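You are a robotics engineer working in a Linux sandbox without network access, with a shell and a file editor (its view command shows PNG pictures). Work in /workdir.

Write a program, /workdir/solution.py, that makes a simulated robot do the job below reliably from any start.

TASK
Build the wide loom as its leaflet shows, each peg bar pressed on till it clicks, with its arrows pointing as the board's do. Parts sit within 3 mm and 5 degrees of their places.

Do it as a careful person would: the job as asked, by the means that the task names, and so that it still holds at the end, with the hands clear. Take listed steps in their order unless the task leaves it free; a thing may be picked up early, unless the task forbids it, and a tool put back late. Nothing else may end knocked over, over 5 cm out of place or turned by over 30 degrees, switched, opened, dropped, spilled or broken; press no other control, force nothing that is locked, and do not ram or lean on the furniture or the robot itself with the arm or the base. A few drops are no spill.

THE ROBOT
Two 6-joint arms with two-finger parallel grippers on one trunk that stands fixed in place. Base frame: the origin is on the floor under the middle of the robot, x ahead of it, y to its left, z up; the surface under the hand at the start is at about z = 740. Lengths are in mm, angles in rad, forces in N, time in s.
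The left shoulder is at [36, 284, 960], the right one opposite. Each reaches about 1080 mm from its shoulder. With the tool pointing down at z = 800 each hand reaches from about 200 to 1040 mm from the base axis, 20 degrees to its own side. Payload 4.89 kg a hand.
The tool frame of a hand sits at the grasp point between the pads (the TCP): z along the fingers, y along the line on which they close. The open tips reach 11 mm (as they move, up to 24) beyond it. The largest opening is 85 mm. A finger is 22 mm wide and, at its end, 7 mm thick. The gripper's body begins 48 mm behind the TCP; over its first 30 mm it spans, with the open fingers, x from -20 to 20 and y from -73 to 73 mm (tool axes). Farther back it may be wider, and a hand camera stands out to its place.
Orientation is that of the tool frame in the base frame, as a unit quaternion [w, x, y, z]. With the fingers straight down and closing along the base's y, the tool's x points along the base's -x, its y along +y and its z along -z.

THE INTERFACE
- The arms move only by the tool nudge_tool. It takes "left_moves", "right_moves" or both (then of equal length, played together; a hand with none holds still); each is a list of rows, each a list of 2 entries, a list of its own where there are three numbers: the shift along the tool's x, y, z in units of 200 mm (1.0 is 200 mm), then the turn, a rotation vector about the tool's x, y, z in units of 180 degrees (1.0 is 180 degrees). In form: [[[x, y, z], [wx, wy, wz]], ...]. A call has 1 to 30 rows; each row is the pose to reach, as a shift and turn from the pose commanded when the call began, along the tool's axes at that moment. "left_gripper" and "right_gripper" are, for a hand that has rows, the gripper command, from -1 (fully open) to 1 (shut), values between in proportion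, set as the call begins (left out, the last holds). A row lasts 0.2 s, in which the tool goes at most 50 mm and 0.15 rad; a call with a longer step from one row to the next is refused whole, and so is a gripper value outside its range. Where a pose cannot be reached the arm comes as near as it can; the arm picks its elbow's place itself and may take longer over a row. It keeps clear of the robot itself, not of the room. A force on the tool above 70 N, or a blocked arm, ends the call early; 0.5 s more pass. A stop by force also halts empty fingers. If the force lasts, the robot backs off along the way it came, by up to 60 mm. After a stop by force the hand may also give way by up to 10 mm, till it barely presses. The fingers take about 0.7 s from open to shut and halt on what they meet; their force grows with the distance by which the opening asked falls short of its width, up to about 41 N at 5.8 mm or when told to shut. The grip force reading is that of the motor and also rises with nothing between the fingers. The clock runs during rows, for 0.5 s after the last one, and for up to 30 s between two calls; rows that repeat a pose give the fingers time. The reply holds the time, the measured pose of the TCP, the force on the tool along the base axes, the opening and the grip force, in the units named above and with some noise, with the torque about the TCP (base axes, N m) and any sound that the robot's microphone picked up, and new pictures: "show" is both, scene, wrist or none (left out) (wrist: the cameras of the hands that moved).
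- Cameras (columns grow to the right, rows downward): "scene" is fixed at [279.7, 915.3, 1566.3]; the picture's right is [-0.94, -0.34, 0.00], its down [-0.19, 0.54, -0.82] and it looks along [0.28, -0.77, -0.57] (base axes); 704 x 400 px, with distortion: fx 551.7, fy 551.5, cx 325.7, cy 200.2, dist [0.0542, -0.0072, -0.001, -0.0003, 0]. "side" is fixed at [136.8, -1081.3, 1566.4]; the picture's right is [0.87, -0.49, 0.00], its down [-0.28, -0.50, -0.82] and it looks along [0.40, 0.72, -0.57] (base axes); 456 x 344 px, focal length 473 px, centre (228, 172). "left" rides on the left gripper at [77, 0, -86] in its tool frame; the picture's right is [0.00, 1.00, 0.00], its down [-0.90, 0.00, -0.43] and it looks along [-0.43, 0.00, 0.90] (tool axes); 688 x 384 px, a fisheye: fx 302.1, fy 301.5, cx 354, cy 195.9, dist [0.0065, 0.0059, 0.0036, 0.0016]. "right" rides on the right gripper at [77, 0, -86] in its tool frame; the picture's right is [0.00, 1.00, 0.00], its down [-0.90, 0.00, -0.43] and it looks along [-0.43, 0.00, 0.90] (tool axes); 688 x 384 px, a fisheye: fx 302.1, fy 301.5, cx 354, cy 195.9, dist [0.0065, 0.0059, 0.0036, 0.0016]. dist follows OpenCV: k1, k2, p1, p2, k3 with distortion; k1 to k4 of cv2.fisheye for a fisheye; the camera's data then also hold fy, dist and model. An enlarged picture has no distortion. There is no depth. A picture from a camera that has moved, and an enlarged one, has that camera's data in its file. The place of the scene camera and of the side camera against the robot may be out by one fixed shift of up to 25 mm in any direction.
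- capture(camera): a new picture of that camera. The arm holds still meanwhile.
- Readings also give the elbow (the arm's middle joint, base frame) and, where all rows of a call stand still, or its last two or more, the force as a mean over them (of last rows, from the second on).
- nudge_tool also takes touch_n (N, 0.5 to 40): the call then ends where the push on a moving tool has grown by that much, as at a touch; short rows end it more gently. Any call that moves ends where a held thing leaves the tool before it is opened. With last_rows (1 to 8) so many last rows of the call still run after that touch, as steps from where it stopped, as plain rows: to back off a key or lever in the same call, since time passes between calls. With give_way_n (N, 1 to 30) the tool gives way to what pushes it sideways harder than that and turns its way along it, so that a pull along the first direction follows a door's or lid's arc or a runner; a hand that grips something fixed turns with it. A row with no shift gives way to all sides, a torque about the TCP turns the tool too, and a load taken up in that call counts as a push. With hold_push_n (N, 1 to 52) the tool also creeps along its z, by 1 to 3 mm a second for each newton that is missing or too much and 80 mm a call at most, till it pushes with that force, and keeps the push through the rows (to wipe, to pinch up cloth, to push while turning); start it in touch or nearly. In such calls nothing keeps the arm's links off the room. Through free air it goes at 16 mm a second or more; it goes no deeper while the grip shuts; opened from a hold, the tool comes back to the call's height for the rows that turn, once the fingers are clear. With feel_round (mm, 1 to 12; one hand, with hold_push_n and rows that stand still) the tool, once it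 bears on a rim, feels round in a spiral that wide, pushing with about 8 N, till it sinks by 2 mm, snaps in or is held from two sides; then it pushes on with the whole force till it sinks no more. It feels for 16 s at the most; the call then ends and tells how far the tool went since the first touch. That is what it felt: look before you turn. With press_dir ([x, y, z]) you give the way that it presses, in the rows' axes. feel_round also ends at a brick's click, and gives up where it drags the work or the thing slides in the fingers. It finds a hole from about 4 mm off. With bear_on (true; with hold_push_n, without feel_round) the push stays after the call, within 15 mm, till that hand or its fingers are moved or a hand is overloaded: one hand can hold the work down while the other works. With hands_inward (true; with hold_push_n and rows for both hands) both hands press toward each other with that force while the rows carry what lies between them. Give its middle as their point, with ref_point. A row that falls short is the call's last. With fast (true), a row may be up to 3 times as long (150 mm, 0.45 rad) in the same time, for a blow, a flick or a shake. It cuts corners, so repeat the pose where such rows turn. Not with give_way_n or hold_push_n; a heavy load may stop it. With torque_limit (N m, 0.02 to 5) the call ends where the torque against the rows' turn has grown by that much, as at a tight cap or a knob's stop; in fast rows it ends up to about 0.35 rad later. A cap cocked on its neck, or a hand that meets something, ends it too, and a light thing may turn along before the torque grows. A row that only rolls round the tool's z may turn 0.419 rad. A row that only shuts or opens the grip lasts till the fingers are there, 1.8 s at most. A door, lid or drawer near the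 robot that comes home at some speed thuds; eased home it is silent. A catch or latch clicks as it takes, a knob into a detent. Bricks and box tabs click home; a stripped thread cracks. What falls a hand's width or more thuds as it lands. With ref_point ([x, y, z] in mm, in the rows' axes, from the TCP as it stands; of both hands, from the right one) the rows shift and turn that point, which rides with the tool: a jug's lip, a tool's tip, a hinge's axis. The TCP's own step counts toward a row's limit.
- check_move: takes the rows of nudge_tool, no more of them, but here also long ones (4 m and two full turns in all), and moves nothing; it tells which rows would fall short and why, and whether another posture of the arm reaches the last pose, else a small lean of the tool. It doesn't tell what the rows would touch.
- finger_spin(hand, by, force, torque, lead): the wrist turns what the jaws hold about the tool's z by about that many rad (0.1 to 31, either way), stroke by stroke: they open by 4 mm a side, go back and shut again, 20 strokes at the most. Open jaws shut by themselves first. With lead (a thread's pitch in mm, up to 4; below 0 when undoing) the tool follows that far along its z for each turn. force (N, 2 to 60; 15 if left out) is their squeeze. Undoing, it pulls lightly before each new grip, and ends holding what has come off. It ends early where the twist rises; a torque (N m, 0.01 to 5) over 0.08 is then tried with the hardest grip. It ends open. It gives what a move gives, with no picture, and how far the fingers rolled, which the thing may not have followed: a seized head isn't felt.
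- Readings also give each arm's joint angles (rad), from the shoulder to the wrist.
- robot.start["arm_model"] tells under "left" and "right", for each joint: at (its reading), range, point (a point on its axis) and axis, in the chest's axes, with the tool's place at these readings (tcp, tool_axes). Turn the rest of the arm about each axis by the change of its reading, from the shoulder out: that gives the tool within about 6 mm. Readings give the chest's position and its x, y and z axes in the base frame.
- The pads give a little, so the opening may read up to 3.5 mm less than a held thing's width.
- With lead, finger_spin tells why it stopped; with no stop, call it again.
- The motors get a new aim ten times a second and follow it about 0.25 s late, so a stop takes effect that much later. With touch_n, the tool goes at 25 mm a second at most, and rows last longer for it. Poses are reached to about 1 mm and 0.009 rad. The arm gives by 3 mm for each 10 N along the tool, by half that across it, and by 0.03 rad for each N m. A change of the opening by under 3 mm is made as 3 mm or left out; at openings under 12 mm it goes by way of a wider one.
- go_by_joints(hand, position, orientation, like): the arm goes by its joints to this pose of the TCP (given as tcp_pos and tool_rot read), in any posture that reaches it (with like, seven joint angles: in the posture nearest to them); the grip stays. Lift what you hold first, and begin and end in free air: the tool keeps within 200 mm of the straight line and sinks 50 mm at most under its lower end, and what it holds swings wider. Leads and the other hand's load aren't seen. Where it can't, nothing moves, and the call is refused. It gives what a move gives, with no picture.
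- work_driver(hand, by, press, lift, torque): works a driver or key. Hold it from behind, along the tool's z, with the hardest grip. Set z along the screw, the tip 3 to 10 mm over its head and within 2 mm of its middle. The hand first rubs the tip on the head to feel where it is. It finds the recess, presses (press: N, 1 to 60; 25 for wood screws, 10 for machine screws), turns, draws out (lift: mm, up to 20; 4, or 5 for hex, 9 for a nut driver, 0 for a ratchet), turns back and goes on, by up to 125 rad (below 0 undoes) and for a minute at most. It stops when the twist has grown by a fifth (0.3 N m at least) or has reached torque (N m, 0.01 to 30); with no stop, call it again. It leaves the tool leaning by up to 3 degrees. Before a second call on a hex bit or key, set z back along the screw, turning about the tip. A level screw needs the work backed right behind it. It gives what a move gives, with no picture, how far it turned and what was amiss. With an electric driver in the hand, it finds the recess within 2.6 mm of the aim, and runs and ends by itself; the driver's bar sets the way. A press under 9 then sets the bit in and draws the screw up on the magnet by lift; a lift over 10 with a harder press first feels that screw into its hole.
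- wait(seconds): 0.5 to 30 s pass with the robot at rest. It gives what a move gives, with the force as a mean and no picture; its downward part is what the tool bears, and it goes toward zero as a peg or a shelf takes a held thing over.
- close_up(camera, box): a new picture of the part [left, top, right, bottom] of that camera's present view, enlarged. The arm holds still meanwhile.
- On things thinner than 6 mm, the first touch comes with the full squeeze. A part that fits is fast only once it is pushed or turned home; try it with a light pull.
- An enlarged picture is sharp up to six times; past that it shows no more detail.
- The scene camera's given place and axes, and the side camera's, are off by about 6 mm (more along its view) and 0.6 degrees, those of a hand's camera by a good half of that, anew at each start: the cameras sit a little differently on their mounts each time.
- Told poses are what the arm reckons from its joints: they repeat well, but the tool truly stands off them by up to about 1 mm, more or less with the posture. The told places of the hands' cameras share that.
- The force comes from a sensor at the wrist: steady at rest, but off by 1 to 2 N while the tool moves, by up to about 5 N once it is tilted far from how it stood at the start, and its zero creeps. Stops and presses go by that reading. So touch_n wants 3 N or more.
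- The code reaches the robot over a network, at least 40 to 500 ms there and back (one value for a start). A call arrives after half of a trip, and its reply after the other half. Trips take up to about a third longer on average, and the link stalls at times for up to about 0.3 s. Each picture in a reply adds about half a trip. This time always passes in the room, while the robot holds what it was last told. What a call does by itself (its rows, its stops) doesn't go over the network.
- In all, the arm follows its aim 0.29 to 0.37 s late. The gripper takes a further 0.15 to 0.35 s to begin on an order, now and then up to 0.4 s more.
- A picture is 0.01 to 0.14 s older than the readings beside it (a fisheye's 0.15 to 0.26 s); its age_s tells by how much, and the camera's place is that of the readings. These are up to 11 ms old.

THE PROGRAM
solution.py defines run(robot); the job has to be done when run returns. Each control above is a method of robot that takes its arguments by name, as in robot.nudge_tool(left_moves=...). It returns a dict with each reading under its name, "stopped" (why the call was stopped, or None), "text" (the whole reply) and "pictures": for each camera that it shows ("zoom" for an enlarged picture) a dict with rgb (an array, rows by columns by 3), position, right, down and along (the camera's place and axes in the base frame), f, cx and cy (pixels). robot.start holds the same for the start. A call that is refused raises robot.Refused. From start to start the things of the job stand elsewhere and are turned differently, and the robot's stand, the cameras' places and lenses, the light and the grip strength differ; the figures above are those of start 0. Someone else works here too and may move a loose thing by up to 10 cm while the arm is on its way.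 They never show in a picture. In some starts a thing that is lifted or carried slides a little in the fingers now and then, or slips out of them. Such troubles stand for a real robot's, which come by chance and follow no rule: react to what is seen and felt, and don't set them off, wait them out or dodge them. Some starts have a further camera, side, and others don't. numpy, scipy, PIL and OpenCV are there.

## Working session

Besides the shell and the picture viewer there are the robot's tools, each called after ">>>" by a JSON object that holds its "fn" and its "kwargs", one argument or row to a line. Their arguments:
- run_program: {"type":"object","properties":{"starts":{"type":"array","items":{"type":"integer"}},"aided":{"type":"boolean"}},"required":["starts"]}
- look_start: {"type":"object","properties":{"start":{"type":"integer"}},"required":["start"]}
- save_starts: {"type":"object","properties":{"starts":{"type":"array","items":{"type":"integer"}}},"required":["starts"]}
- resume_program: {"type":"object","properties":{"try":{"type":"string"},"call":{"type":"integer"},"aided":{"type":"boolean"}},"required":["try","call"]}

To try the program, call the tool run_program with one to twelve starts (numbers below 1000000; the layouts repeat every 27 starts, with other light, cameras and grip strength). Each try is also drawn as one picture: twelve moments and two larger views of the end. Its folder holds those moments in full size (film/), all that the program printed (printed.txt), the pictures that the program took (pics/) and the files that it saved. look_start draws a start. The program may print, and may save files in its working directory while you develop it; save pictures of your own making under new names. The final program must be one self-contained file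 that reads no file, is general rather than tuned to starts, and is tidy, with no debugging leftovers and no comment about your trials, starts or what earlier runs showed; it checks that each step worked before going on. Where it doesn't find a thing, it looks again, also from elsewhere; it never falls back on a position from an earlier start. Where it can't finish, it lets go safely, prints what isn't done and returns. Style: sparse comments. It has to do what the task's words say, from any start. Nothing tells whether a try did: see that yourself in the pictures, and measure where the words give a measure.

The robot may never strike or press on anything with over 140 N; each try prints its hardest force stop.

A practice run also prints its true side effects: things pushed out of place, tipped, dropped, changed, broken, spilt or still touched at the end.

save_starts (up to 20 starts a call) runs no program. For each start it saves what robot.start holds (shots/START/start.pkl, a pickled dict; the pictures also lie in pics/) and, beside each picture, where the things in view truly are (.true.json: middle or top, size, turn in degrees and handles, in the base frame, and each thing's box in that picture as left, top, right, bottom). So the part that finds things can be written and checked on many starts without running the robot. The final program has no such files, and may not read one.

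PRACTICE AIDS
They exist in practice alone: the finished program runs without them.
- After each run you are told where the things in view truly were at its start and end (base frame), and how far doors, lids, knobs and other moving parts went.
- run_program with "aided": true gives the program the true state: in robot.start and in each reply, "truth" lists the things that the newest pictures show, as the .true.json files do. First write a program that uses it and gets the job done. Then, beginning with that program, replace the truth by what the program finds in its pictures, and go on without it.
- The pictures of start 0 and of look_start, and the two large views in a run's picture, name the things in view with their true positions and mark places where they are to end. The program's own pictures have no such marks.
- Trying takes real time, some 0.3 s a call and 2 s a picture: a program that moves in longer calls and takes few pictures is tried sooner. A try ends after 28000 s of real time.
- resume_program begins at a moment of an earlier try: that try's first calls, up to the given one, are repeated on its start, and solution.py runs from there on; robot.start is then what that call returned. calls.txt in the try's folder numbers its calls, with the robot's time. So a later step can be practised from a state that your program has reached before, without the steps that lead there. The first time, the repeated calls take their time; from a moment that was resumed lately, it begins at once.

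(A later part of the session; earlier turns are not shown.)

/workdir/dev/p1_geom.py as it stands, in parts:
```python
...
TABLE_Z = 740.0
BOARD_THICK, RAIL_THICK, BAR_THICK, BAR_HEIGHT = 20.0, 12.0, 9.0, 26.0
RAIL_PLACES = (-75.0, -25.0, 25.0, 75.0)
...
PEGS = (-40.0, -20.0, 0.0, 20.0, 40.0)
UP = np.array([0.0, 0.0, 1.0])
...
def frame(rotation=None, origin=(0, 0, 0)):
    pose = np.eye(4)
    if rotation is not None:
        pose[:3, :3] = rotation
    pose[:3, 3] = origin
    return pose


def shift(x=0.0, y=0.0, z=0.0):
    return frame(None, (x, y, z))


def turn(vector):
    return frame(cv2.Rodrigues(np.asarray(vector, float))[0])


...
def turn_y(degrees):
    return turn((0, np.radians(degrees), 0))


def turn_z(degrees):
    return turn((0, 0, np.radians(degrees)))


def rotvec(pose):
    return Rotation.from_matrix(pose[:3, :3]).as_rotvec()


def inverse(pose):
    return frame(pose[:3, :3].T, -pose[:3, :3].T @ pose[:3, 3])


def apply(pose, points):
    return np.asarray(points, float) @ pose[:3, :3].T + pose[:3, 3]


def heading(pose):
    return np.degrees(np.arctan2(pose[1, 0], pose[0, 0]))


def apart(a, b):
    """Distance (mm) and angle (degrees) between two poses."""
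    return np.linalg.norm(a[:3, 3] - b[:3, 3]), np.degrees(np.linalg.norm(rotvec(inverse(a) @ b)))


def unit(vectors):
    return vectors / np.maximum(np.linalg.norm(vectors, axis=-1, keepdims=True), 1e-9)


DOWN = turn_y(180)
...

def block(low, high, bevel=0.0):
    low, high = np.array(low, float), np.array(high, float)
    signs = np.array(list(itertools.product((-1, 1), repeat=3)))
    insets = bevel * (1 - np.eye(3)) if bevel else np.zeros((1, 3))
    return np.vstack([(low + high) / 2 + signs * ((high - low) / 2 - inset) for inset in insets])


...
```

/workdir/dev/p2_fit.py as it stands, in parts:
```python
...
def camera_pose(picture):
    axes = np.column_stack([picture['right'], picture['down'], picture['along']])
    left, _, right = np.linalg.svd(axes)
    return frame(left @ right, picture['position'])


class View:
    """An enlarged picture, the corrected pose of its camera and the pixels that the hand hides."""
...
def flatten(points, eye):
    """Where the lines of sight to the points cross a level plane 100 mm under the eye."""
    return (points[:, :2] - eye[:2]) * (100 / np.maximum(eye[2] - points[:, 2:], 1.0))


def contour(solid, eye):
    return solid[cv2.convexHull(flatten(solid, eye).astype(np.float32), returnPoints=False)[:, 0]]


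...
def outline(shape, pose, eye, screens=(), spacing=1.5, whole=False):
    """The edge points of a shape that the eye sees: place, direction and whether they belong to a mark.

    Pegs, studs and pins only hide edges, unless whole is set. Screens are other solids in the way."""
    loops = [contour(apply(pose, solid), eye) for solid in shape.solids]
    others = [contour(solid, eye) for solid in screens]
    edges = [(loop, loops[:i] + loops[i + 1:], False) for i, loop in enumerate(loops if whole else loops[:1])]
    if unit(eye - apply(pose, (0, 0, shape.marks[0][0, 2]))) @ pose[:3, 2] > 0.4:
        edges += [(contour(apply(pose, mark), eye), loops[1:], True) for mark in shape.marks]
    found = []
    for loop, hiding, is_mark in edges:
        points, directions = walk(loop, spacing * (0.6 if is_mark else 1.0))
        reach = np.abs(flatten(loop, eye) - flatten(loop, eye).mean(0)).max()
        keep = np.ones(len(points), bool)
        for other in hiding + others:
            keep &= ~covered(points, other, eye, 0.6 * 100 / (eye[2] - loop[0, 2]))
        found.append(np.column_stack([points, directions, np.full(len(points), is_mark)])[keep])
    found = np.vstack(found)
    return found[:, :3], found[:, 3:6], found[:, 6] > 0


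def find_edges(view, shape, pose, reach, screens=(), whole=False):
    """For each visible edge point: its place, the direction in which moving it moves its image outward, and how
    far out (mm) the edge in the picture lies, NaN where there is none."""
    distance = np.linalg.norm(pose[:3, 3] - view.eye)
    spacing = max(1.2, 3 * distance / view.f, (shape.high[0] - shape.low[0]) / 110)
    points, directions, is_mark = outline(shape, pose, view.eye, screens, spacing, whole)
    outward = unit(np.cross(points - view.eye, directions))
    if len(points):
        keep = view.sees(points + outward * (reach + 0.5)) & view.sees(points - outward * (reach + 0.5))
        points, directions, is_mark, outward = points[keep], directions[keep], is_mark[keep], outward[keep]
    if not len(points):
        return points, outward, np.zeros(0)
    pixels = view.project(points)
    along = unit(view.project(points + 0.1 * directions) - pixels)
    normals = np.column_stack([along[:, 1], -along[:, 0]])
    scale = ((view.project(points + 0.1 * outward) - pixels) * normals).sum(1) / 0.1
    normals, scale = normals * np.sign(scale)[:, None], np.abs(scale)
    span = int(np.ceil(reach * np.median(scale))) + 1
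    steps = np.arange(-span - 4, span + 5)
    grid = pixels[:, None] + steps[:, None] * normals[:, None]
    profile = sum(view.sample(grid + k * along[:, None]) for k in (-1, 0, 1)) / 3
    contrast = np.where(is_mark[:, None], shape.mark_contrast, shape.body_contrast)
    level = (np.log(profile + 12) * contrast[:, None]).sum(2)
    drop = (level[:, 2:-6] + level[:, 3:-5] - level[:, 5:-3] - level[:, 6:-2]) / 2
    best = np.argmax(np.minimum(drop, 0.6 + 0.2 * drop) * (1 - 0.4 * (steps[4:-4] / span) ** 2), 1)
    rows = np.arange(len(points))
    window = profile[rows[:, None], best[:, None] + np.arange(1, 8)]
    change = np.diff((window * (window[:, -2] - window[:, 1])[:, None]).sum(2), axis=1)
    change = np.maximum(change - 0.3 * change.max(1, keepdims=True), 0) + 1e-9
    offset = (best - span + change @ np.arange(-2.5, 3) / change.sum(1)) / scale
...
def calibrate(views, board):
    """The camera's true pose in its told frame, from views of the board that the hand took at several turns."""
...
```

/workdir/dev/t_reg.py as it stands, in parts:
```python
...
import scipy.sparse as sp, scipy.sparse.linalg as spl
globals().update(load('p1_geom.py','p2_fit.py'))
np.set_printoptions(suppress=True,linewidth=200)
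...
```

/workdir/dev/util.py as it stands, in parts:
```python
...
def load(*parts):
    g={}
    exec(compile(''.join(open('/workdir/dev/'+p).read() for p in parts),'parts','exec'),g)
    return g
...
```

```bash
cd /workdir/dev
python3 - <<'E'
import re
s=open('p1_geom.py').read()
a=s.index('def block');
s=s[:a]+'''def block(low, high):
    return np.array(list(itertools.product(*zip(low, high))), float)


def ring(x, z, radius, count=14, front=np.inf):
    angles = np.arange(count) * 2 * np.pi / count
    return np.column_stack([x + np.minimum(radius * np.cos(angles), front), radius * np.sin(angles), np.full(count, z)])


def arrow(x, y, z, length, width):
    return np.array([[x, y - width / 2, z], [x + length, y, z], [x, y + width / 2, z]])


class Shape:
    """A block with rounded edges, convex knobs and flat marks on its top, and the colour contrasts that show them.

    Blur is how many pixels too far out the block's outline appears."""

    def __init__(self, low, high, rounding, knobs, marks, contrast, mark_contrast, blur=0.0):
        self.body = block(low, high)
        self.core = block(np.add(low, rounding), np.subtract(high, rounding))
        self.rounding, self.knobs, self.marks, self.blur = rounding, knobs, marks, blur
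        self.contrast, self.mark_contrast = np.array(contrast, float), np.array(mark_contrast, float)
        self.solids = [self.body] + knobs
        self.low, self.high = np.vstack(self.solids).min(0), np.vstack(self.solids).max(0)
        self.corners = block(self.low, self.high)
        self.middle = (self.low + self.high) / 2


def bar_shape(contrast):
    pegs = []
    for x in PEGS:
        pegs.append(np.vstack([ring(x, 9, 5.4, front=4.4), ring(x, 11.5, 4.9, front=4.0), ring(x, 14.5, 3.1, front=2.0)]))
        pegs.append(np.vstack([ring(x, z, 3.0, front=1.9) for z in (14, 24.5)]))
        pegs.append(np.vstack([ring(x, z, 4.2, front=3.3) for z in (24.7, 25.8)]))
    marks = [arrow(x + 6.75, 0, BAR_THICK, 7.0, 12.2) for x in PEGS[:-1]]
    return Shape((-49.45, -7.9, 0), (49.45, 7.9, BAR_THICK - 0.1), 0.15, pegs, marks, contrast, np.negative(contrast))


def rail_shape():
    studs = [np.vstack([ring(x, RAIL_THICK, 3), ring(x, RAIL_THICK + 5, 2.5)]) for x in (-48, -24, 0, 24, 48)]
    holes = [ring(x, RAIL_THICK, 3.55, 20) for x in (-63, 63)]
    return Shape((-72, -8.1, 0), (72, 8.1, RAIL_THICK), 0.4, studs, holes, DARK, DARK, 0.15)


def board_shape():
    pins = [np.vstack([ring(x, 20, 3, 8), ring(x, 30, 3, 8)]) + (0, y, 0) for x in RAIL_PLACES for y in (-63, 63)]
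    marks = [arrow(108.5, y, BOARD_THICK, 12, 20.4) for y in (-40, 0, 40)]
    return Shape((-125, -85, 0), (125, 80, BOARD_THICK), 2.6, pins, marks, (1, 0, -1), DARK, -0.4)


DARK = (-1 / 3, -1 / 3, -1 / 3)
SHAPES = {'board': board_shape(), 'rail': rail_shape(), 'yellow': bar_shape((0, 1, -1)),
          'teal': bar_shape((-1, 0.5, 0.5)), 'pink': bar_shape((0.5, -1, 0.5))}


class Part:
    def __init__(self, kind, pose):
        self.kind, self.pose, self.shape = kind, pose, SHAPES[kind]

    @property
    def middle(self):
        return apply(self.pose, self.shape.middle)

    @property
    def corners(self):
        return apply(self.pose, self.shape.corners)

    @property
    def solids(self):
        return [apply(self.pose, solid) for solid in self.shape.solids]

    @property
    def upright(self):
        return self.pose[2, 2] > 0.9
'''
s=s.replace('20.0, 12.0, 9.0, 26.0','20.0, 11.5, 9.0, 26.0')
open('p1_geom.py','w').write(s)
s=open('p2_fit.py').read()
s=s.replace("loops = [contour(apply(pose, solid), eye) for solid in shape.solids]","loops = [contour(apply(pose, solid), eye) for solid in [shape.core] + shape.knobs]")
s=s.replace("        reach = np.abs(flatten(loop, eye) - flatten(loop, eye).mean(0)).max()\n","")
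s=s.replace("shape.body_contrast","shape.contrast")
s=s.replace("""    outward = unit(np.cross(points - view.eye, directions))
""","""    outward = unit(np.cross(points - view.eye, directions))
    points = points + outward * ~is_mark[:, None] * (shape.rounding + shape.blur * distance / view.f)
""")
open('p2_fit.py','w').write(s)
E
cat > p3_arm.py <<'E'


# ---------------------------------------------------------------- the arms

class Trouble(Exception):
    """A step went wrong; the job lets go, looks again and carries on."""


def tip_reach(gap):
    """How far the fingertips stand beyond the TCP."""
    return np.sqrt(57.15 ** 2 - (gap / 2 - 5.5) ** 2) - 32.7


def hand_solids(gap):
    """The hand as its own camera sees it, in the tool frame."""
    tip, half = tip_reach(gap), gap / 2
    finger = [block((-12, half - 1, tip - 40), (12, half + 8.5, tip + 1)),
              block((-9, half, tip - 45), (9, half + 15, tip - 4)),
              np.vstack([block((-16, half - 5, tip - 46), (16, half + 28, tip - 36)), block((-22, 2, -70), (22, 75, -55))])]
    palm = np.vstack([block((-22, -28, -50), (22, 28, -44)), block((-38, -42, -72), (38, 42, -66))])
    return finger + [solid * (1, -1, 1) for solid in finger] + [palm]


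def hand_balls(gap):
    """Balls (x, y, z, radius) that enclose the hand; those of the finger pads have no radius."""
    tip, half = tip_reach(gap), gap / 2
    side = [(x, half + y, tip - z, 0) for x in (-11, -4, 4, 11) for y in (0, 7) for z in (0, 6, 13, 21, 29, 37)]
    side += [(x, half + 13, tip - z, 0) for x in (-8, 0, 8) for z in (6, 13, 21, 29)]
    side += [(0, y, z, 15) for y, z in np.linspace((half + 12, tip - 46), (50 + gap / 10, -70), 4)] + [(0, 20, -72, 26)]
    middle = [(0, 0, -z, 42) for z in (108, 135, 165, 195)] + [(0, 0, -242, 56), (0, 0, -270, 50)]
    middle += [(-41, 0, -82, 22), (-41, 0, -104, 22), (82, 0, -87, 26), (55, 0, -104, 10)]
    return np.vstack([side, np.array(side) * (1, -1, 1, 1), middle])


def fisheye_pixels(camera, local):
    radius = np.maximum(np.hypot(local[:, 0], local[:, 1]), 1e-6)
    angle = np.arctan2(radius, local[:, 2])
    angle = angle * (1 + sum(k * angle ** (2 * i + 2) for i, k in enumerate(camera['dist'][:4])))
    return local[:, :2] * (angle / radius)[:, None] * (camera['f'], camera['fy']) + (camera['cx'], camera['cy'])


class Arm:
    WIDE = (-195, -196, 195, 188)

    def __init__(self, robot, name, readings):
        self.robot, self.name, self.readings = robot, name, readings
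        model = robot.start['arm_model'][name]
        joints = np.array(model['point']) + robot.start['chest position']
        axis = np.array(model['axis'][1])
        planar = joints - np.outer((joints - joints[0]) @ axis, axis)
        self.base = joints[0]
        self.upper, self.fore, self.wrist = (np.linalg.norm(planar[b] - planar[a]) for a, b in ((1, 3), (3, 4), (5, 6)))
        self.wrist = abs((joints[6] - joints[5]) @ model['axis'][5])
        self.sideways = (joints[5] - joints[0]) @ axis
        self.length = (model['tcp'] + np.array(robot.start['chest position']) - joints[5]) @ model['tool_axes'][2]
        self.side = np.sign(self.base[1])
        self.level = 0.0
        self.camera = robot.start['pictures'][name]
        self.told_camera = inverse(self.pose) @ camera_pose(self.camera)
        self.mount = np.eye(4)
        self.load = None
        self.load_gap = 0.0

    @property
    def pose(self):
        """The tool's pose, its height counted so that the table lies at TABLE_Z."""
        w, x, y, z = self.readings[self.name + '_tool_rot']
        return frame(Rotation.from_quat([x, y, z, w]).as_matrix(), self.readings[self.name + '_tcp_pos'] - self.level * UP)

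    @property
    def gap(self):
        return self.readings[self.name + '_finger_gap']

    @property
    def force(self):
        return np.array(self.readings[self.name + '_force'])

    @property
    def held(self):
        return Part(self.load.kind, self.pose @ self.load.pose)

    def posture(self, pose):
        """The spare reach (mm), the last joint's angle, the bearing of the arm and balls round its wrist."""
        centre = pose[:3, 3] - self.length * pose[:3, 2]
        offset = centre - self.base
        bearing = np.arctan2(offset[1], offset[0]) - np.arcsin(self.sideways / max(np.hypot(*offset[:2]), 150))
        axis = np.array([-np.sin(bearing), np.cos(bearing), 0])
        link = unit(np.cross(pose[:3, 2], axis))
        joint = centre - self.wrist * link
        fore_end = joint - self.sideways * axis
        stretch = np.linalg.norm(fore_end - self.base)
        spare = min(self.upper + self.fore - 5 - stretch, stretch - 230)
        roll = np.arctan2(-link @ pose[:3, 1], -link @ pose[:3, 0])
        return spare, roll, bearing, np.array([[*joint, 56], [*fore_end, 60]])

    def reaches(self, pose):
        spare, roll = self.posture(pose)[:2]
        return spare > 0 and abs(roll) < 2.96

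    def unwound(self, pose):
        """Position, lean and twist of a pose; the twist keeps count of the last joint's turn."""
        axis = np.cross(-UP, pose[:3, 2])
        lean = unit(axis) * np.arccos(np.clip(-pose[2, 2], -1, 1))
        twist = np.radians(heading(turn(-lean) @ pose @ DOWN))
        _, roll, bearing, _ = self.posture(pose)
        return np.array([*pose[:3, 3], *lean[:2], twist + 2 * np.pi * np.round((bearing + roll - twist) / (2 * np.pi))])

    def between(self, start, end, step):
        a, b = self.unwound(start), self.unwound(end)
        turning = np.linalg.norm(b[3:5] - a[3:5]) + abs(b[5] - a[5])
        count = int(max(1, np.ceil(np.linalg.norm(b[:3] - a[:3]) / step), np.ceil(turning / 0.13)))
        return [shift(*v[:3]) @ turn((v[3], v[4], 0)) @ turn((0, 0, v[5])) @ DOWN for v in np.linspace(a, b, count + 1)[1:]]

    def send(self, poses, **options):
        """One call that goes through the poses. Tells whether it was stopped."""
        steps = [inverse(self.pose) @ pose for pose in poses]
        rows = [[(step[:3, 3] / 200).tolist(), (rotvec(step) / np.pi).tolist()] for step in steps]
        self.readings.update(self.robot.nudge_tool(**{self.name + '_moves': rows}, **options))
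        if self.load and self.gap < self.load_gap - 5:
            raise Trouble('the part left the fingers')
        return bool(self.readings['stopped'])

    def move(self, *goals, step=35.0):
        poses = [pose for a, b in zip((self.pose, *goals), goals) for pose in self.between(a, b, step)]
        for rows in np.array_split(poses, np.ceil(len(poses) / 20)):
            if self.send(rows):
                raise Trouble('a move was stopped: ' + self.readings['stopped'])
        if apart(self.pose, goals[-1])[0] > 8:
            raise Trouble('a pose was not reached')

    def feel(self, goal, force, step=1.5):
        """Goes straight to the goal or till the hand meets this force. Tells whether it did."""
        step = max(step, apart(self.pose, goal)[0] / 29)
        return self.send(self.between(self.pose, goal, step), touch_n=force)

    def settle(self, goal, points, within):
        """Repeats a move till the given points (tool frame) stand over their places; the arm skips tiny steps."""
        for attempt in range(8):
            error = np.linalg.norm((apply(self.pose, points) - apply(goal, points))[:, :2], axis=1).max()
            if error < within and apart(self.pose, goal)[0] < 1.5:
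                return
            self.move(*[shift(z=2) @ goal] * (attempt > 0), goal, step=10)

    def grip(self, opening):
        self.load = None
        self.send([self.pose], **{self.name + '_gripper': float(np.clip(1 - 2 * opening / 85, -1, 1))})

    def view(self, points=None, border=12):
        """An enlarged picture of these points, or a wide one."""
        height, width = self.camera['rgb'].shape[:2]
        box = np.add(self.WIDE, (self.camera['cx'], self.camera['cy']) * 2)
        if points is not None:
            pixels = fisheye_pixels(self.camera, apply(inverse(self.pose @ self.told_camera @ self.mount), points))
            box = np.concatenate([pixels.min(0) - border, pixels.max(0) + border])
        low = np.clip(box[:2], (60, 0), (width - 140, height - 80))
        high = np.clip(box[2:], low + 60, (width - 60, height))
        reply = self.robot.close_up(camera=self.name, box=[int(v) for v in (*low, *high)])
        picture = dict(reply['pictures']['zoom'])
        picture['position'] = picture['position'] - self.level * UP
        return View(picture, self.mount, [apply(self.pose, solid) for solid in hand_solids(self.gap)])
E
python3 - <<'E'
s=open('/workdir/dev/p3_arm.py').read()
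s=s.replace("self.upper, self.fore, self.wrist = (np.linalg.norm(planar[b] - planar[a]) for a, b in ((1, 3), (3, 4), (5, 6)))","self.upper, self.fore = np.linalg.norm(planar[3] - planar[1]), np.linalg.norm(planar[4] - planar[3])")
open('/workdir/dev/p3_arm.py','w').write(s)
E
cat > e5.py <<'E'

import pickle
def run(robot):
    readings=dict(robot.start)
    arms=[Arm(robot,n,readings) for n in ('left','right')]
    t=[t for t in robot.start['truth'] if t['name']=='loom board'][0]
    board=shift(t['centre'][0],t['centre'][1],740)@turn_z(t['yaw'])@shift(0,2.5,0)
    park=lambda a: shift(450,a.side*500,1050)@DOWN
    out={'survey':{},'cal':{},'board':board,'start':{k:v for k,v in robot.start.items()}}
    arms[1].move(park(arms[1]))
    for a in arms:
        V=[]
        for x,lean in ((500,0),(770,-8)):
            a.move(shift(x,a.side*230,1050)@turn_y(lean)@DOWN)
            a.move(a.pose)
            V.append(a.view())
        out['survey'][a.name]=V
        V=[]
        for tw,z in ((0,980),(-90,900),(0,860),(90,900),(140,880)):
            p=shift(board[0,3],board[1,3],z)@turn_z(-a.side*tw)@DOWN@shift(-20)
            a.move(p); V.append(a.view())
            print(round(a.posture(a.pose)[1],2),readings[a.name+'_joint angles'][6],end=' | ')
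        out['cal'][a.name]=V
        m,b,q=calibrate(V,board)
        print(a.name,m[:3,3].round(1),np.degrees(rotvec(m)).round(2),b[:2,3].round(1),round(q,2))
        a.move(shift(z=100)@a.pose,park(a))
    for k in ('survey','cal'):
        out[k]={n:[dict(v.__dict__,rgb=v.rgb.astype(np.uint8)) for v in V] for n,V in out[k].items()}
    pickle.dump(out,open('data.pkl','wb'))
E
cat p1_geom.py p2_fit.py p3_arm.py e5.py > ../solution.py
```

```text
(no output)
```

>>> {"fn": "run_program", "kwargs": {
  "starts": [16],
  "aided": true
}}

```text
start 16: the program ran to its end; ended at 70 s after 37 calls; force stops 0; side effects: none; picture: runs/010_start16/film.png
truly, at the start (base frame, mm): loom board middle [760.0, -75.0, 755.0], turned -90.0 degrees; stud rail middle [898.0, -64.0, 748.0], turned -14.0 degrees; stud rail middle [885.0, 137.0, 748.0], turned 89.0 degrees; stud rail middle [956.0, -138.0, 748.0], turned -4.0 degrees; stud rail middle [960.0, 24.0, 748.0], turned 8.0 degrees; pink peg bar middle [711.0, -353.0, 748.0], turned 73.0 degrees; pink peg bar middle [931.0, 227.0, 748.0], turned 74.0 degrees; teal peg bar middle [527.0, -174.0, 748.0], turned -50.0 degrees; teal peg bar middle [778.0, 311.0, 748.0], turned 9.0 degrees; yellow peg bar middle [829.0, -309.0, 748.0], turned 131.0 degrees; yellow peg bar middle [820.0, 229.0, 748.0], turned 14.0 degrees; teal peg bar middle [1049.0, -285.0, 748.0], turned -170.0 degrees; teal peg bar middle [631.0, 142.0, 748.0], turned -96.0 degrees; pink peg bar middle [723.0, 191.0, 753.0], turned 91.0 degrees; pink peg bar middle [605.0, 4.0, 748.0], turned 48.0 degrees; large gear middle [716.0, -505.0, 767.0], turned -90.0 degrees
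truly, at the end (base frame, mm): loom board middle [760.0, -75.0, 755.0], turned -90.0 degrees; stud rail middle [898.0, -64.0, 748.0], turned -14.0 degrees; stud rail middle [885.0, 137.0, 748.0], turned 89.0 degrees; stud rail middle [956.0, -138.0, 748.0], turned -4.0 degrees; stud rail middle [960.0, 24.0, 748.0], turned 8.0 degrees; pink peg bar middle [711.0, -353.0, 748.0], turned 73.0 degrees; pink peg bar middle [931.0, 227.0, 748.0], turned 74.0 degrees; teal peg bar middle [527.0, -174.0, 748.0], turned -50.0 degrees; teal peg bar middle [778.0, 311.0, 748.0], turned 9.0 degrees; yellow peg bar middle [829.0, -309.0, 748.0], turned 131.0 degrees; yellow peg bar middle [820.0, 229.0, 748.0], turned 14.0 degrees; teal peg bar middle [1049.0, -285.0, 748.0], turned -170.0 degrees; teal peg bar middle [631.0, 142.0, 748.0], turned -96.0 degrees; pink peg bar middle [723.0, 191.0, 753.0], turned 91.0 degrees; pink peg bar middle [605.0, 4.0, 748.0], turned 48.0 degrees; large gear middle [716.0, -505.0, 767.0], turned -90.0 degrees
0.45 0.45 | 2.0 2.0 | 0.45 0.449 | -1.09 -1.094 | -1.96 -1.962 | left [ 0.1 -0.2  0.6] [-0.3  -0.04  0.03] [763.1 -74.4] 1.0
-0.28 0.281 | -1.83 1.829 | -0.27 0.274 | 1.26 -1.258 | 2.14 -2.142 | right [-0.6  1.9  1.2] [ 0.24 -0.04  0.09] [762.4 -74. ] 1.0
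```

```bash
ls /workdir/runs/*_start16; df -h /workdir | tail -1
```

```text
calls.txt
data.pkl
film
film.png
pics
printed.txt
solution.py
/dev/vda        252G  1.6G   80G   2% /
```

```bash
cd /workdir; ls; ls dev; cat dev/p1_geom.py
```

```text
dev
mont.py
pics
runs
shots
solution.py
start0
tr.py
cal2.pkl
e1.py
e2.py
e3.py
e4.py
e5.py
ex0.py
p1_geom.py
p2_fit.py
p3_arm.py
t_cal.py
t_geo.py
t_geo2.py
t_geo3.py
t_reg.py
util.py
"""Builds the wide loom: four stud rails on the board, then the yellow, teal and pink peg bars.

Lengths are in mm. A pose is a 4 x 4 matrix in the base frame. A part's x axis runs along it
(for the board and the bars: the way the arrows point) and its origin is the middle of its underside.
"""
import itertools

import cv2
import numpy as np
from scipy import ndimage
from scipy.spatial.transform import Rotation

TABLE_Z = 740.0
BOARD_THICK, RAIL_THICK, BAR_THICK, BAR_HEIGHT = 20.0, 11.5, 9.0, 26.0
RAIL_PLACES = (-75.0, -25.0, 25.0, 75.0)
BAR_PLACES = {
    'yellow': [(x, 0.0) for x in (-55.0, 45.0)],
    'teal': [(x, y) for y in (-24.0, 24.0) for x in (-45.0, 55.0)],
    'pink': [(x, y) for y in (-48.0, 48.0) for x in (-55.0, 45.0)],
}
PEGS = (-40.0, -20.0, 0.0, 20.0, 40.0)
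UP = np.array([0.0, 0.0, 1.0])


# ---------------------------------------------------------------- poses

def frame(rotation=None, origin=(0, 0, 0)):
    pose = np.eye(4)
    if rotation is not None:
        pose[:3, :3] = rotation
    pose[:3, 3] = origin
    return pose


def shift(x=0.0, y=0.0, z=0.0):
    return frame(None, (x, y, z))


def turn(vector):
    return frame(cv2.Rodrigues(np.asarray(vector, float))[0])


def turn_x(degrees):
    return turn((np.radians(degrees), 0, 0))


def turn_y(degrees):
    return turn((0, np.radians(degrees), 0))


def turn_z(degrees):
    return turn((0, 0, np.radians(degrees)))


def rotvec(pose):
    return Rotation.from_matrix(pose[:3, :3]).as_rotvec()


def inverse(pose):
    return frame(pose[:3, :3].T, -pose[:3, :3].T @ pose[:3, 3])


def apply(pose, points):
    return np.asarray(points, float) @ pose[:3, :3].T + pose[:3, 3]


def heading(pose):
    return np.degrees(np.arctan2(pose[1, 0], pose[0, 0]))


def apart(a, b):
    """Distance (mm) and angle (degrees) between two poses."""
    return np.linalg.norm(a[:3, 3] - b[:3, 3]), np.degrees(np.linalg.norm(rotvec(inverse(a) @ b)))


def unit(vectors):
    return vectors / np.maximum(np.linalg.norm(vectors, axis=-1, keepdims=True), 1e-9)


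DOWN = turn_y(180)


# ---------------------------------------------------------------- shapes

def block(low, high):
    return np.array(list(itertools.product(*zip(low, high))), float)


def ring(x, z, radius, count=14, front=np.inf):
    angles = np.arange(count) * 2 * np.pi / count
    return np.column_stack([x + np.minimum(radius * np.cos(angles), front), radius * np.sin(angles), np.full(count, z)])


def arrow(x, y, z, length, width):
    return np.array([[x, y - width / 2, z], [x + length, y, z], [x, y + width / 2, z]])


class Shape:
    """A block with rounded edges, convex knobs and flat marks on its top, and the colour contrasts that show them.

    Blur is how many pixels too far out the block's outline appears."""

    def __init__(self, low, high, rounding, knobs, marks, contrast, mark_contrast, blur=0.0):
        self.body = block(low, high)
        self.core = block(np.add(low, rounding), np.subtract(high, rounding))
        self.rounding, self.knobs, self.marks, self.blur = rounding, knobs, marks, blur
        self.contrast, self.mark_contrast = np.array(contrast, float), np.array(mark_contrast, float)
        self.solids = [self.body] + knobs
        self.low, self.high = np.vstack(self.solids).min(0), np.vstack(self.solids).max(0)
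        self.corners = block(self.low, self.high)
        self.middle = (self.low + self.high) / 2


def bar_shape(contrast):
    pegs = []
    for x in PEGS:
        pegs.append(np.vstack([ring(x, 9, 5.4, front=4.4), ring(x, 11.5, 4.9, front=4.0), ring(x, 14.5, 3.1, front=2.0)]))
        pegs.append(np.vstack([ring(x, z, 3.0, front=1.9) for z in (14, 24.5)]))
        pegs.append(np.vstack([ring(x, z, 4.2, front=3.3) for z in (24.7, 25.8)]))
    marks = [arrow(x + 6.75, 0, BAR_THICK, 7.0, 12.2) for x in PEGS[:-1]]
    return Shape((-49.45, -7.9, 0), (49.45, 7.9, BAR_THICK - 0.1), 0.15, pegs, marks, contrast, np.negative(contrast))


def rail_shape():
    studs = [np.vstack([ring(x, RAIL_THICK, 3), ring(x, RAIL_THICK + 5, 2.5)]) for x in (-48, -24, 0, 24, 48)]
    holes = [ring(x, RAIL_THICK, 3.55, 20) for x in (-63, 63)]
    return Shape((-72, -8.1, 0), (72, 8.1, RAIL_THICK), 0.4, studs, holes, DARK, DARK, 0.15)


def board_shape():
    pins = [np.vstack([ring(x, 20, 3, 8), ring(x, 30, 3, 8)]) + (0, y, 0) for x in RAIL_PLACES for y in (-63, 63)]
    marks = [arrow(108.5, y, BOARD_THICK, 12, 20.4) for y in (-40, 0, 40)]
    return Shape((-125, -85, 0), (125, 80, BOARD_THICK), 2.6, pins, marks, (1, 0, -1), DARK, -0.4)


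DARK = (-1 / 3, -1 / 3, -1 / 3)
SHAPES = {'board': board_shape(), 'rail': rail_shape(), 'yellow': bar_shape((0, 1, -1)),
          'teal': bar_shape((-1, 0.5, 0.5)), 'pink': bar_shape((0.5, -1, 0.5))}


class Part:
    def __init__(self, kind, pose):
        self.kind, self.pose, self.shape = kind, pose, SHAPES[kind]

    @property
    def middle(self):
        return apply(self.pose, self.shape.middle)

    @property
    def corners(self):
        return apply(self.pose, self.shape.corners)

    @property
    def solids(self):
        return [apply(self.pose, solid) for solid in self.shape.solids]

    @property
    def upright(self):
        return self.pose[2, 2] > 0.9
```

```bash
cd /workdir; cat dev/p2_fit.py
```

```text
# ---------------------------------------------------------------- fitting shapes to pictures

def camera_pose(picture):
    axes = np.column_stack([picture['right'], picture['down'], picture['along']])
    left, _, right = np.linalg.svd(axes)
    return frame(left @ right, picture['position'])


class View:
    """An enlarged picture, the corrected pose of its camera and the pixels that the hand hides."""

    def __init__(self, picture, mount, hand_solids=()):
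        self.rgb = np.asarray(picture['rgb'], np.float32)
        self.told = camera_pose(picture)
        self.f, self.centre = picture['f'], np.array([picture['cx'], picture['cy']])
        self.set_mount(mount)
        self.hidden = self.mask(hand_solids)

    def set_mount(self, mount):
        self.pose = self.told @ mount
        self.eye = self.pose[:3, 3]

    def project(self, points):
        local = (points - self.eye) @ self.pose[:3, :3]
        return local[..., :2] / np.maximum(local[..., 2:], 1.0) * self.f + self.centre

    def mask(self, solids):
        mask = np.zeros(self.rgb.shape[:2], np.uint8)
        for solid in solids:
            if ((solid - self.eye) @ self.pose[:3, 2]).min() > 1.0:
                cv2.fillConvexPoly(mask, cv2.convexHull(np.clip(self.project(solid), -2e4, 2e4).astype(np.int32)), 1)
        return mask

    def sample(self, pixels, image=None, outside=0):
        pixels = np.atleast_3d(pixels[None] if pixels.ndim == 2 else pixels).astype(np.float32)
        if image is None:
            return cv2.remap(self.rgb, pixels, None, cv2.INTER_LINEAR, borderMode=cv2.BORDER_REPLICATE)
        return cv2.remap(image, pixels, None, cv2.INTER_NEAREST, borderValue=outside)

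    def sees(self, points):
        return self.sample(self.project(points), self.hidden, 1).reshape(points.shape[:-1]) == 0


def flatten(points, eye):
    """Where the lines of sight to the points cross a level plane 100 mm under the eye."""
    return (points[:, :2] - eye[:2]) * (100 / np.maximum(eye[2] - points[:, 2:], 1.0))


def contour(solid, eye):
    return solid[cv2.convexHull(flatten(solid, eye).astype(np.float32), returnPoints=False)[:, 0]]


def covered(points, loop, eye, margin):
    corners = flatten(loop, eye)
    sides = unit(np.roll(corners, -1, 0) - corners)
    normals = np.column_stack([sides[:, 1], -sides[:, 0]])
    return (flatten(points, eye) @ normals.T - (corners * normals).sum(1)).max(1) < margin


def walk(loop, spacing):
    """Evenly spaced points round a loop, with their directions."""
    sides = np.roll(loop, -1, 0) - loop
    lengths = np.linalg.norm(sides, axis=1)
    ends = np.cumsum(lengths)
    at = np.arange(spacing / 2, ends[-1], spacing)
    index = np.searchsorted(ends, at)
    directions = unit(sides[index])
    return loop[index] + directions * (at - ends[index] + lengths[index])[:, None], directions


def outline(shape, pose, eye, screens=(), spacing=1.5, whole=False):
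    """The edge points of a shape that the eye sees: place, direction and whether they belong to a mark.

    Pegs, studs and pins only hide edges, unless whole is set. Screens are other solids in the way."""
    loops = [contour(apply(pose, solid), eye) for solid in [shape.core] + shape.knobs]
    others = [contour(solid, eye) for solid in screens]
    edges = [(loop, loops[:i] + loops[i + 1:], False) for i, loop in enumerate(loops if whole else loops[:1])]
    if unit(eye - apply(pose, (0, 0, shape.marks[0][0, 2]))) @ pose[:3, 2] > 0.4:
        edges += [(contour(apply(pose, mark), eye), loops[1:], True) for mark in shape.marks]
    found = []
    for loop, hiding, is_mark in edges:
        points, directions = walk(loop, spacing * (0.6 if is_mark else 1.0))
        keep = np.ones(len(points), bool)
        for other in hiding + others:
            keep &= ~covered(points, other, eye, 0.6 * 100 / (eye[2] - loop[0, 2]))
        found.append(np.column_stack([points, directions, np.full(len(points), is_mark)])[keep])
    found = np.vstack(found)
    return found[:, :3], found[:, 3:6], found[:, 6] > 0


def find_edges(view, shape, pose, reach, screens=(), whole=False):
    """For each visible edge point: its place, the direction in which moving it moves its image outward, and how
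    far out (mm) the edge in the picture lies, NaN where there is none."""
    distance = np.linalg.norm(pose[:3, 3] - view.eye)
    spacing = max(1.2, 3 * distance / view.f, (shape.high[0] - shape.low[0]) / 110)
    points, directions, is_mark = outline(shape, pose, view.eye, screens, spacing, whole)
    outward = unit(np.cross(points - view.eye, directions))
    points = points + outward * ~is_mark[:, None] * (shape.rounding + shape.blur * distance / view.f)
    if len(points):
        keep = view.sees(points + outward * (reach + 0.5)) & view.sees(points - outward * (reach + 0.5))
        points, directions, is_mark, outward = points[keep], directions[keep], is_mark[keep], outward[keep]
    if not len(points):
        return points, outward, np.zeros(0)
    pixels = view.project(points)
    along = unit(view.project(points + 0.1 * directions) - pixels)
    normals = np.column_stack([along[:, 1], -along[:, 0]])
    scale = ((view.project(points + 0.1 * outward) - pixels) * normals).sum(1) / 0.1
    normals, scale = normals * np.sign(scale)[:, None], np.abs(scale)
    span = int(np.ceil(reach * np.median(scale))) + 1
    steps = np.arange(-span - 4, span + 5)
    grid = pixels[:, None] + steps[:, None] * normals[:, None]
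    profile = sum(view.sample(grid + k * along[:, None]) for k in (-1, 0, 1)) / 3
    contrast = np.where(is_mark[:, None], shape.mark_contrast, shape.contrast)
    level = (np.log(profile + 12) * contrast[:, None]).sum(2)
    drop = (level[:, 2:-6] + level[:, 3:-5] - level[:, 5:-3] - level[:, 6:-2]) / 2
    best = np.argmax(np.minimum(drop, 0.6 + 0.2 * drop) * (1 - 0.4 * (steps[4:-4] / span) ** 2), 1)
    rows = np.arange(len(points))
    window = profile[rows[:, None], best[:, None] + np.arange(1, 8)]
    change = np.diff((window * (window[:, -2] - window[:, 1])[:, None]).sum(2), axis=1)
    change = np.maximum(change - 0.3 * change.max(1, keepdims=True), 0) + 1e-9
    offset = (best - span + change @ np.arange(-2.5, 3) / change.sum(1)) / scale
    offset[(drop[rows, best] < 0.07) | (best == 0) | (best == 2 * span)] = np.nan
    return points, outward, offset


def weights(misfit, scale):
    return np.nan_to_num(1 / (1 + (misfit / scale) ** 2) ** 2)


def nudged(pose, step, pivot):
    return frame(None, pivot + step[:3]) @ turn(step[3:]) @ frame(None, -pivot) @ pose


ON_TABLE = (50, 50, 0.05, 0.0002, 0.0002, 1.0)


def fit(view, shape, pose, reaches, freedom=ON_TABLE, screens=(), whole=False):
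    """Moves a shape till its edges meet the picture's. Freedom is how far (mm, rad, base axes) it may be off.

    Returns the pose, the share of the visible edge points that agree with it, and their number."""
    moved = np.zeros(6)
    stiffness = np.diag(1 / np.array(freedom, float) ** 2) * 0.5
    for reach in reaches:
        points, outward, offset = find_edges(view, shape, pose, reach, screens, whole)
        if np.isfinite(offset).sum() < 12:
            return pose, 0.0, len(points)
        pivot = apply(pose, shape.middle)
        slopes = np.hstack([outward, np.cross(points - pivot, outward)])
        pixel = np.linalg.norm(pivot - view.eye) / view.f
        step = np.zeros(6)
        for scale in np.maximum(reach * np.array([1.5, 0.8, 0.5, 0.35]), 1.2 * pixel):
            weighted = slopes.T * weights(offset - slopes @ step, scale)
            step = np.linalg.solve(weighted @ slopes + stiffness, weighted @ np.nan_to_num(offset) - stiffness @ moved)
        pose, moved = nudged(pose, step, pivot), moved + step
    return pose, np.mean(np.abs(offset - slopes @ step) < 0.25 + 0.9 * pixel), len(points)


def calibrate(views, board):
    """The camera's true pose in its told frame, from views of the board that the hand took at several turns."""
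    mount = np.eye(4)
    moved = np.zeros(9)
    stiffness = np.diag(1 / np.array([5, 5, 12, 0.01, 0.01, 0.01, 50, 50, 1.0]) ** 2)
    for reach in (6, 4, 2.5, 1.5, 1.0, 1.0):
        slopes, offsets = [], []
        for view in views:
            view.set_mount(mount)
            points, outward, offset = find_edges(view, SHAPES['board'], board, reach)
            by_camera = np.hstack([outward @ view.pose[:3, :3], np.cross(points - view.eye, outward) @ view.pose[:3, :3]])
            slopes.append(np.hstack([-by_camera, outward[:, :2], np.cross(points - board[:3, 3], outward)[:, 2:]]))
            offsets.append(offset)
        slopes, offset, step = np.vstack(slopes), np.concatenate(offsets), np.zeros(9)
        for scale in np.maximum(reach * np.array([1.5, 0.8, 0.5]), 0.8):
            weighted = slopes.T * weights(offset - slopes @ step, scale)
            step = np.linalg.solve(weighted @ slopes + stiffness, weighted @ np.nan_to_num(offset) - stiffness @ moved)
        moved += step
        mount = mount @ shift(*step[:3]) @ turn(step[3:6])
        board = nudged(board, np.array([step[6], step[7], 0, 0, 0, step[8]]), board[:3, 3])
    return mount, board, np.mean(np.abs(offset - slopes @ step) < 0.8)
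```

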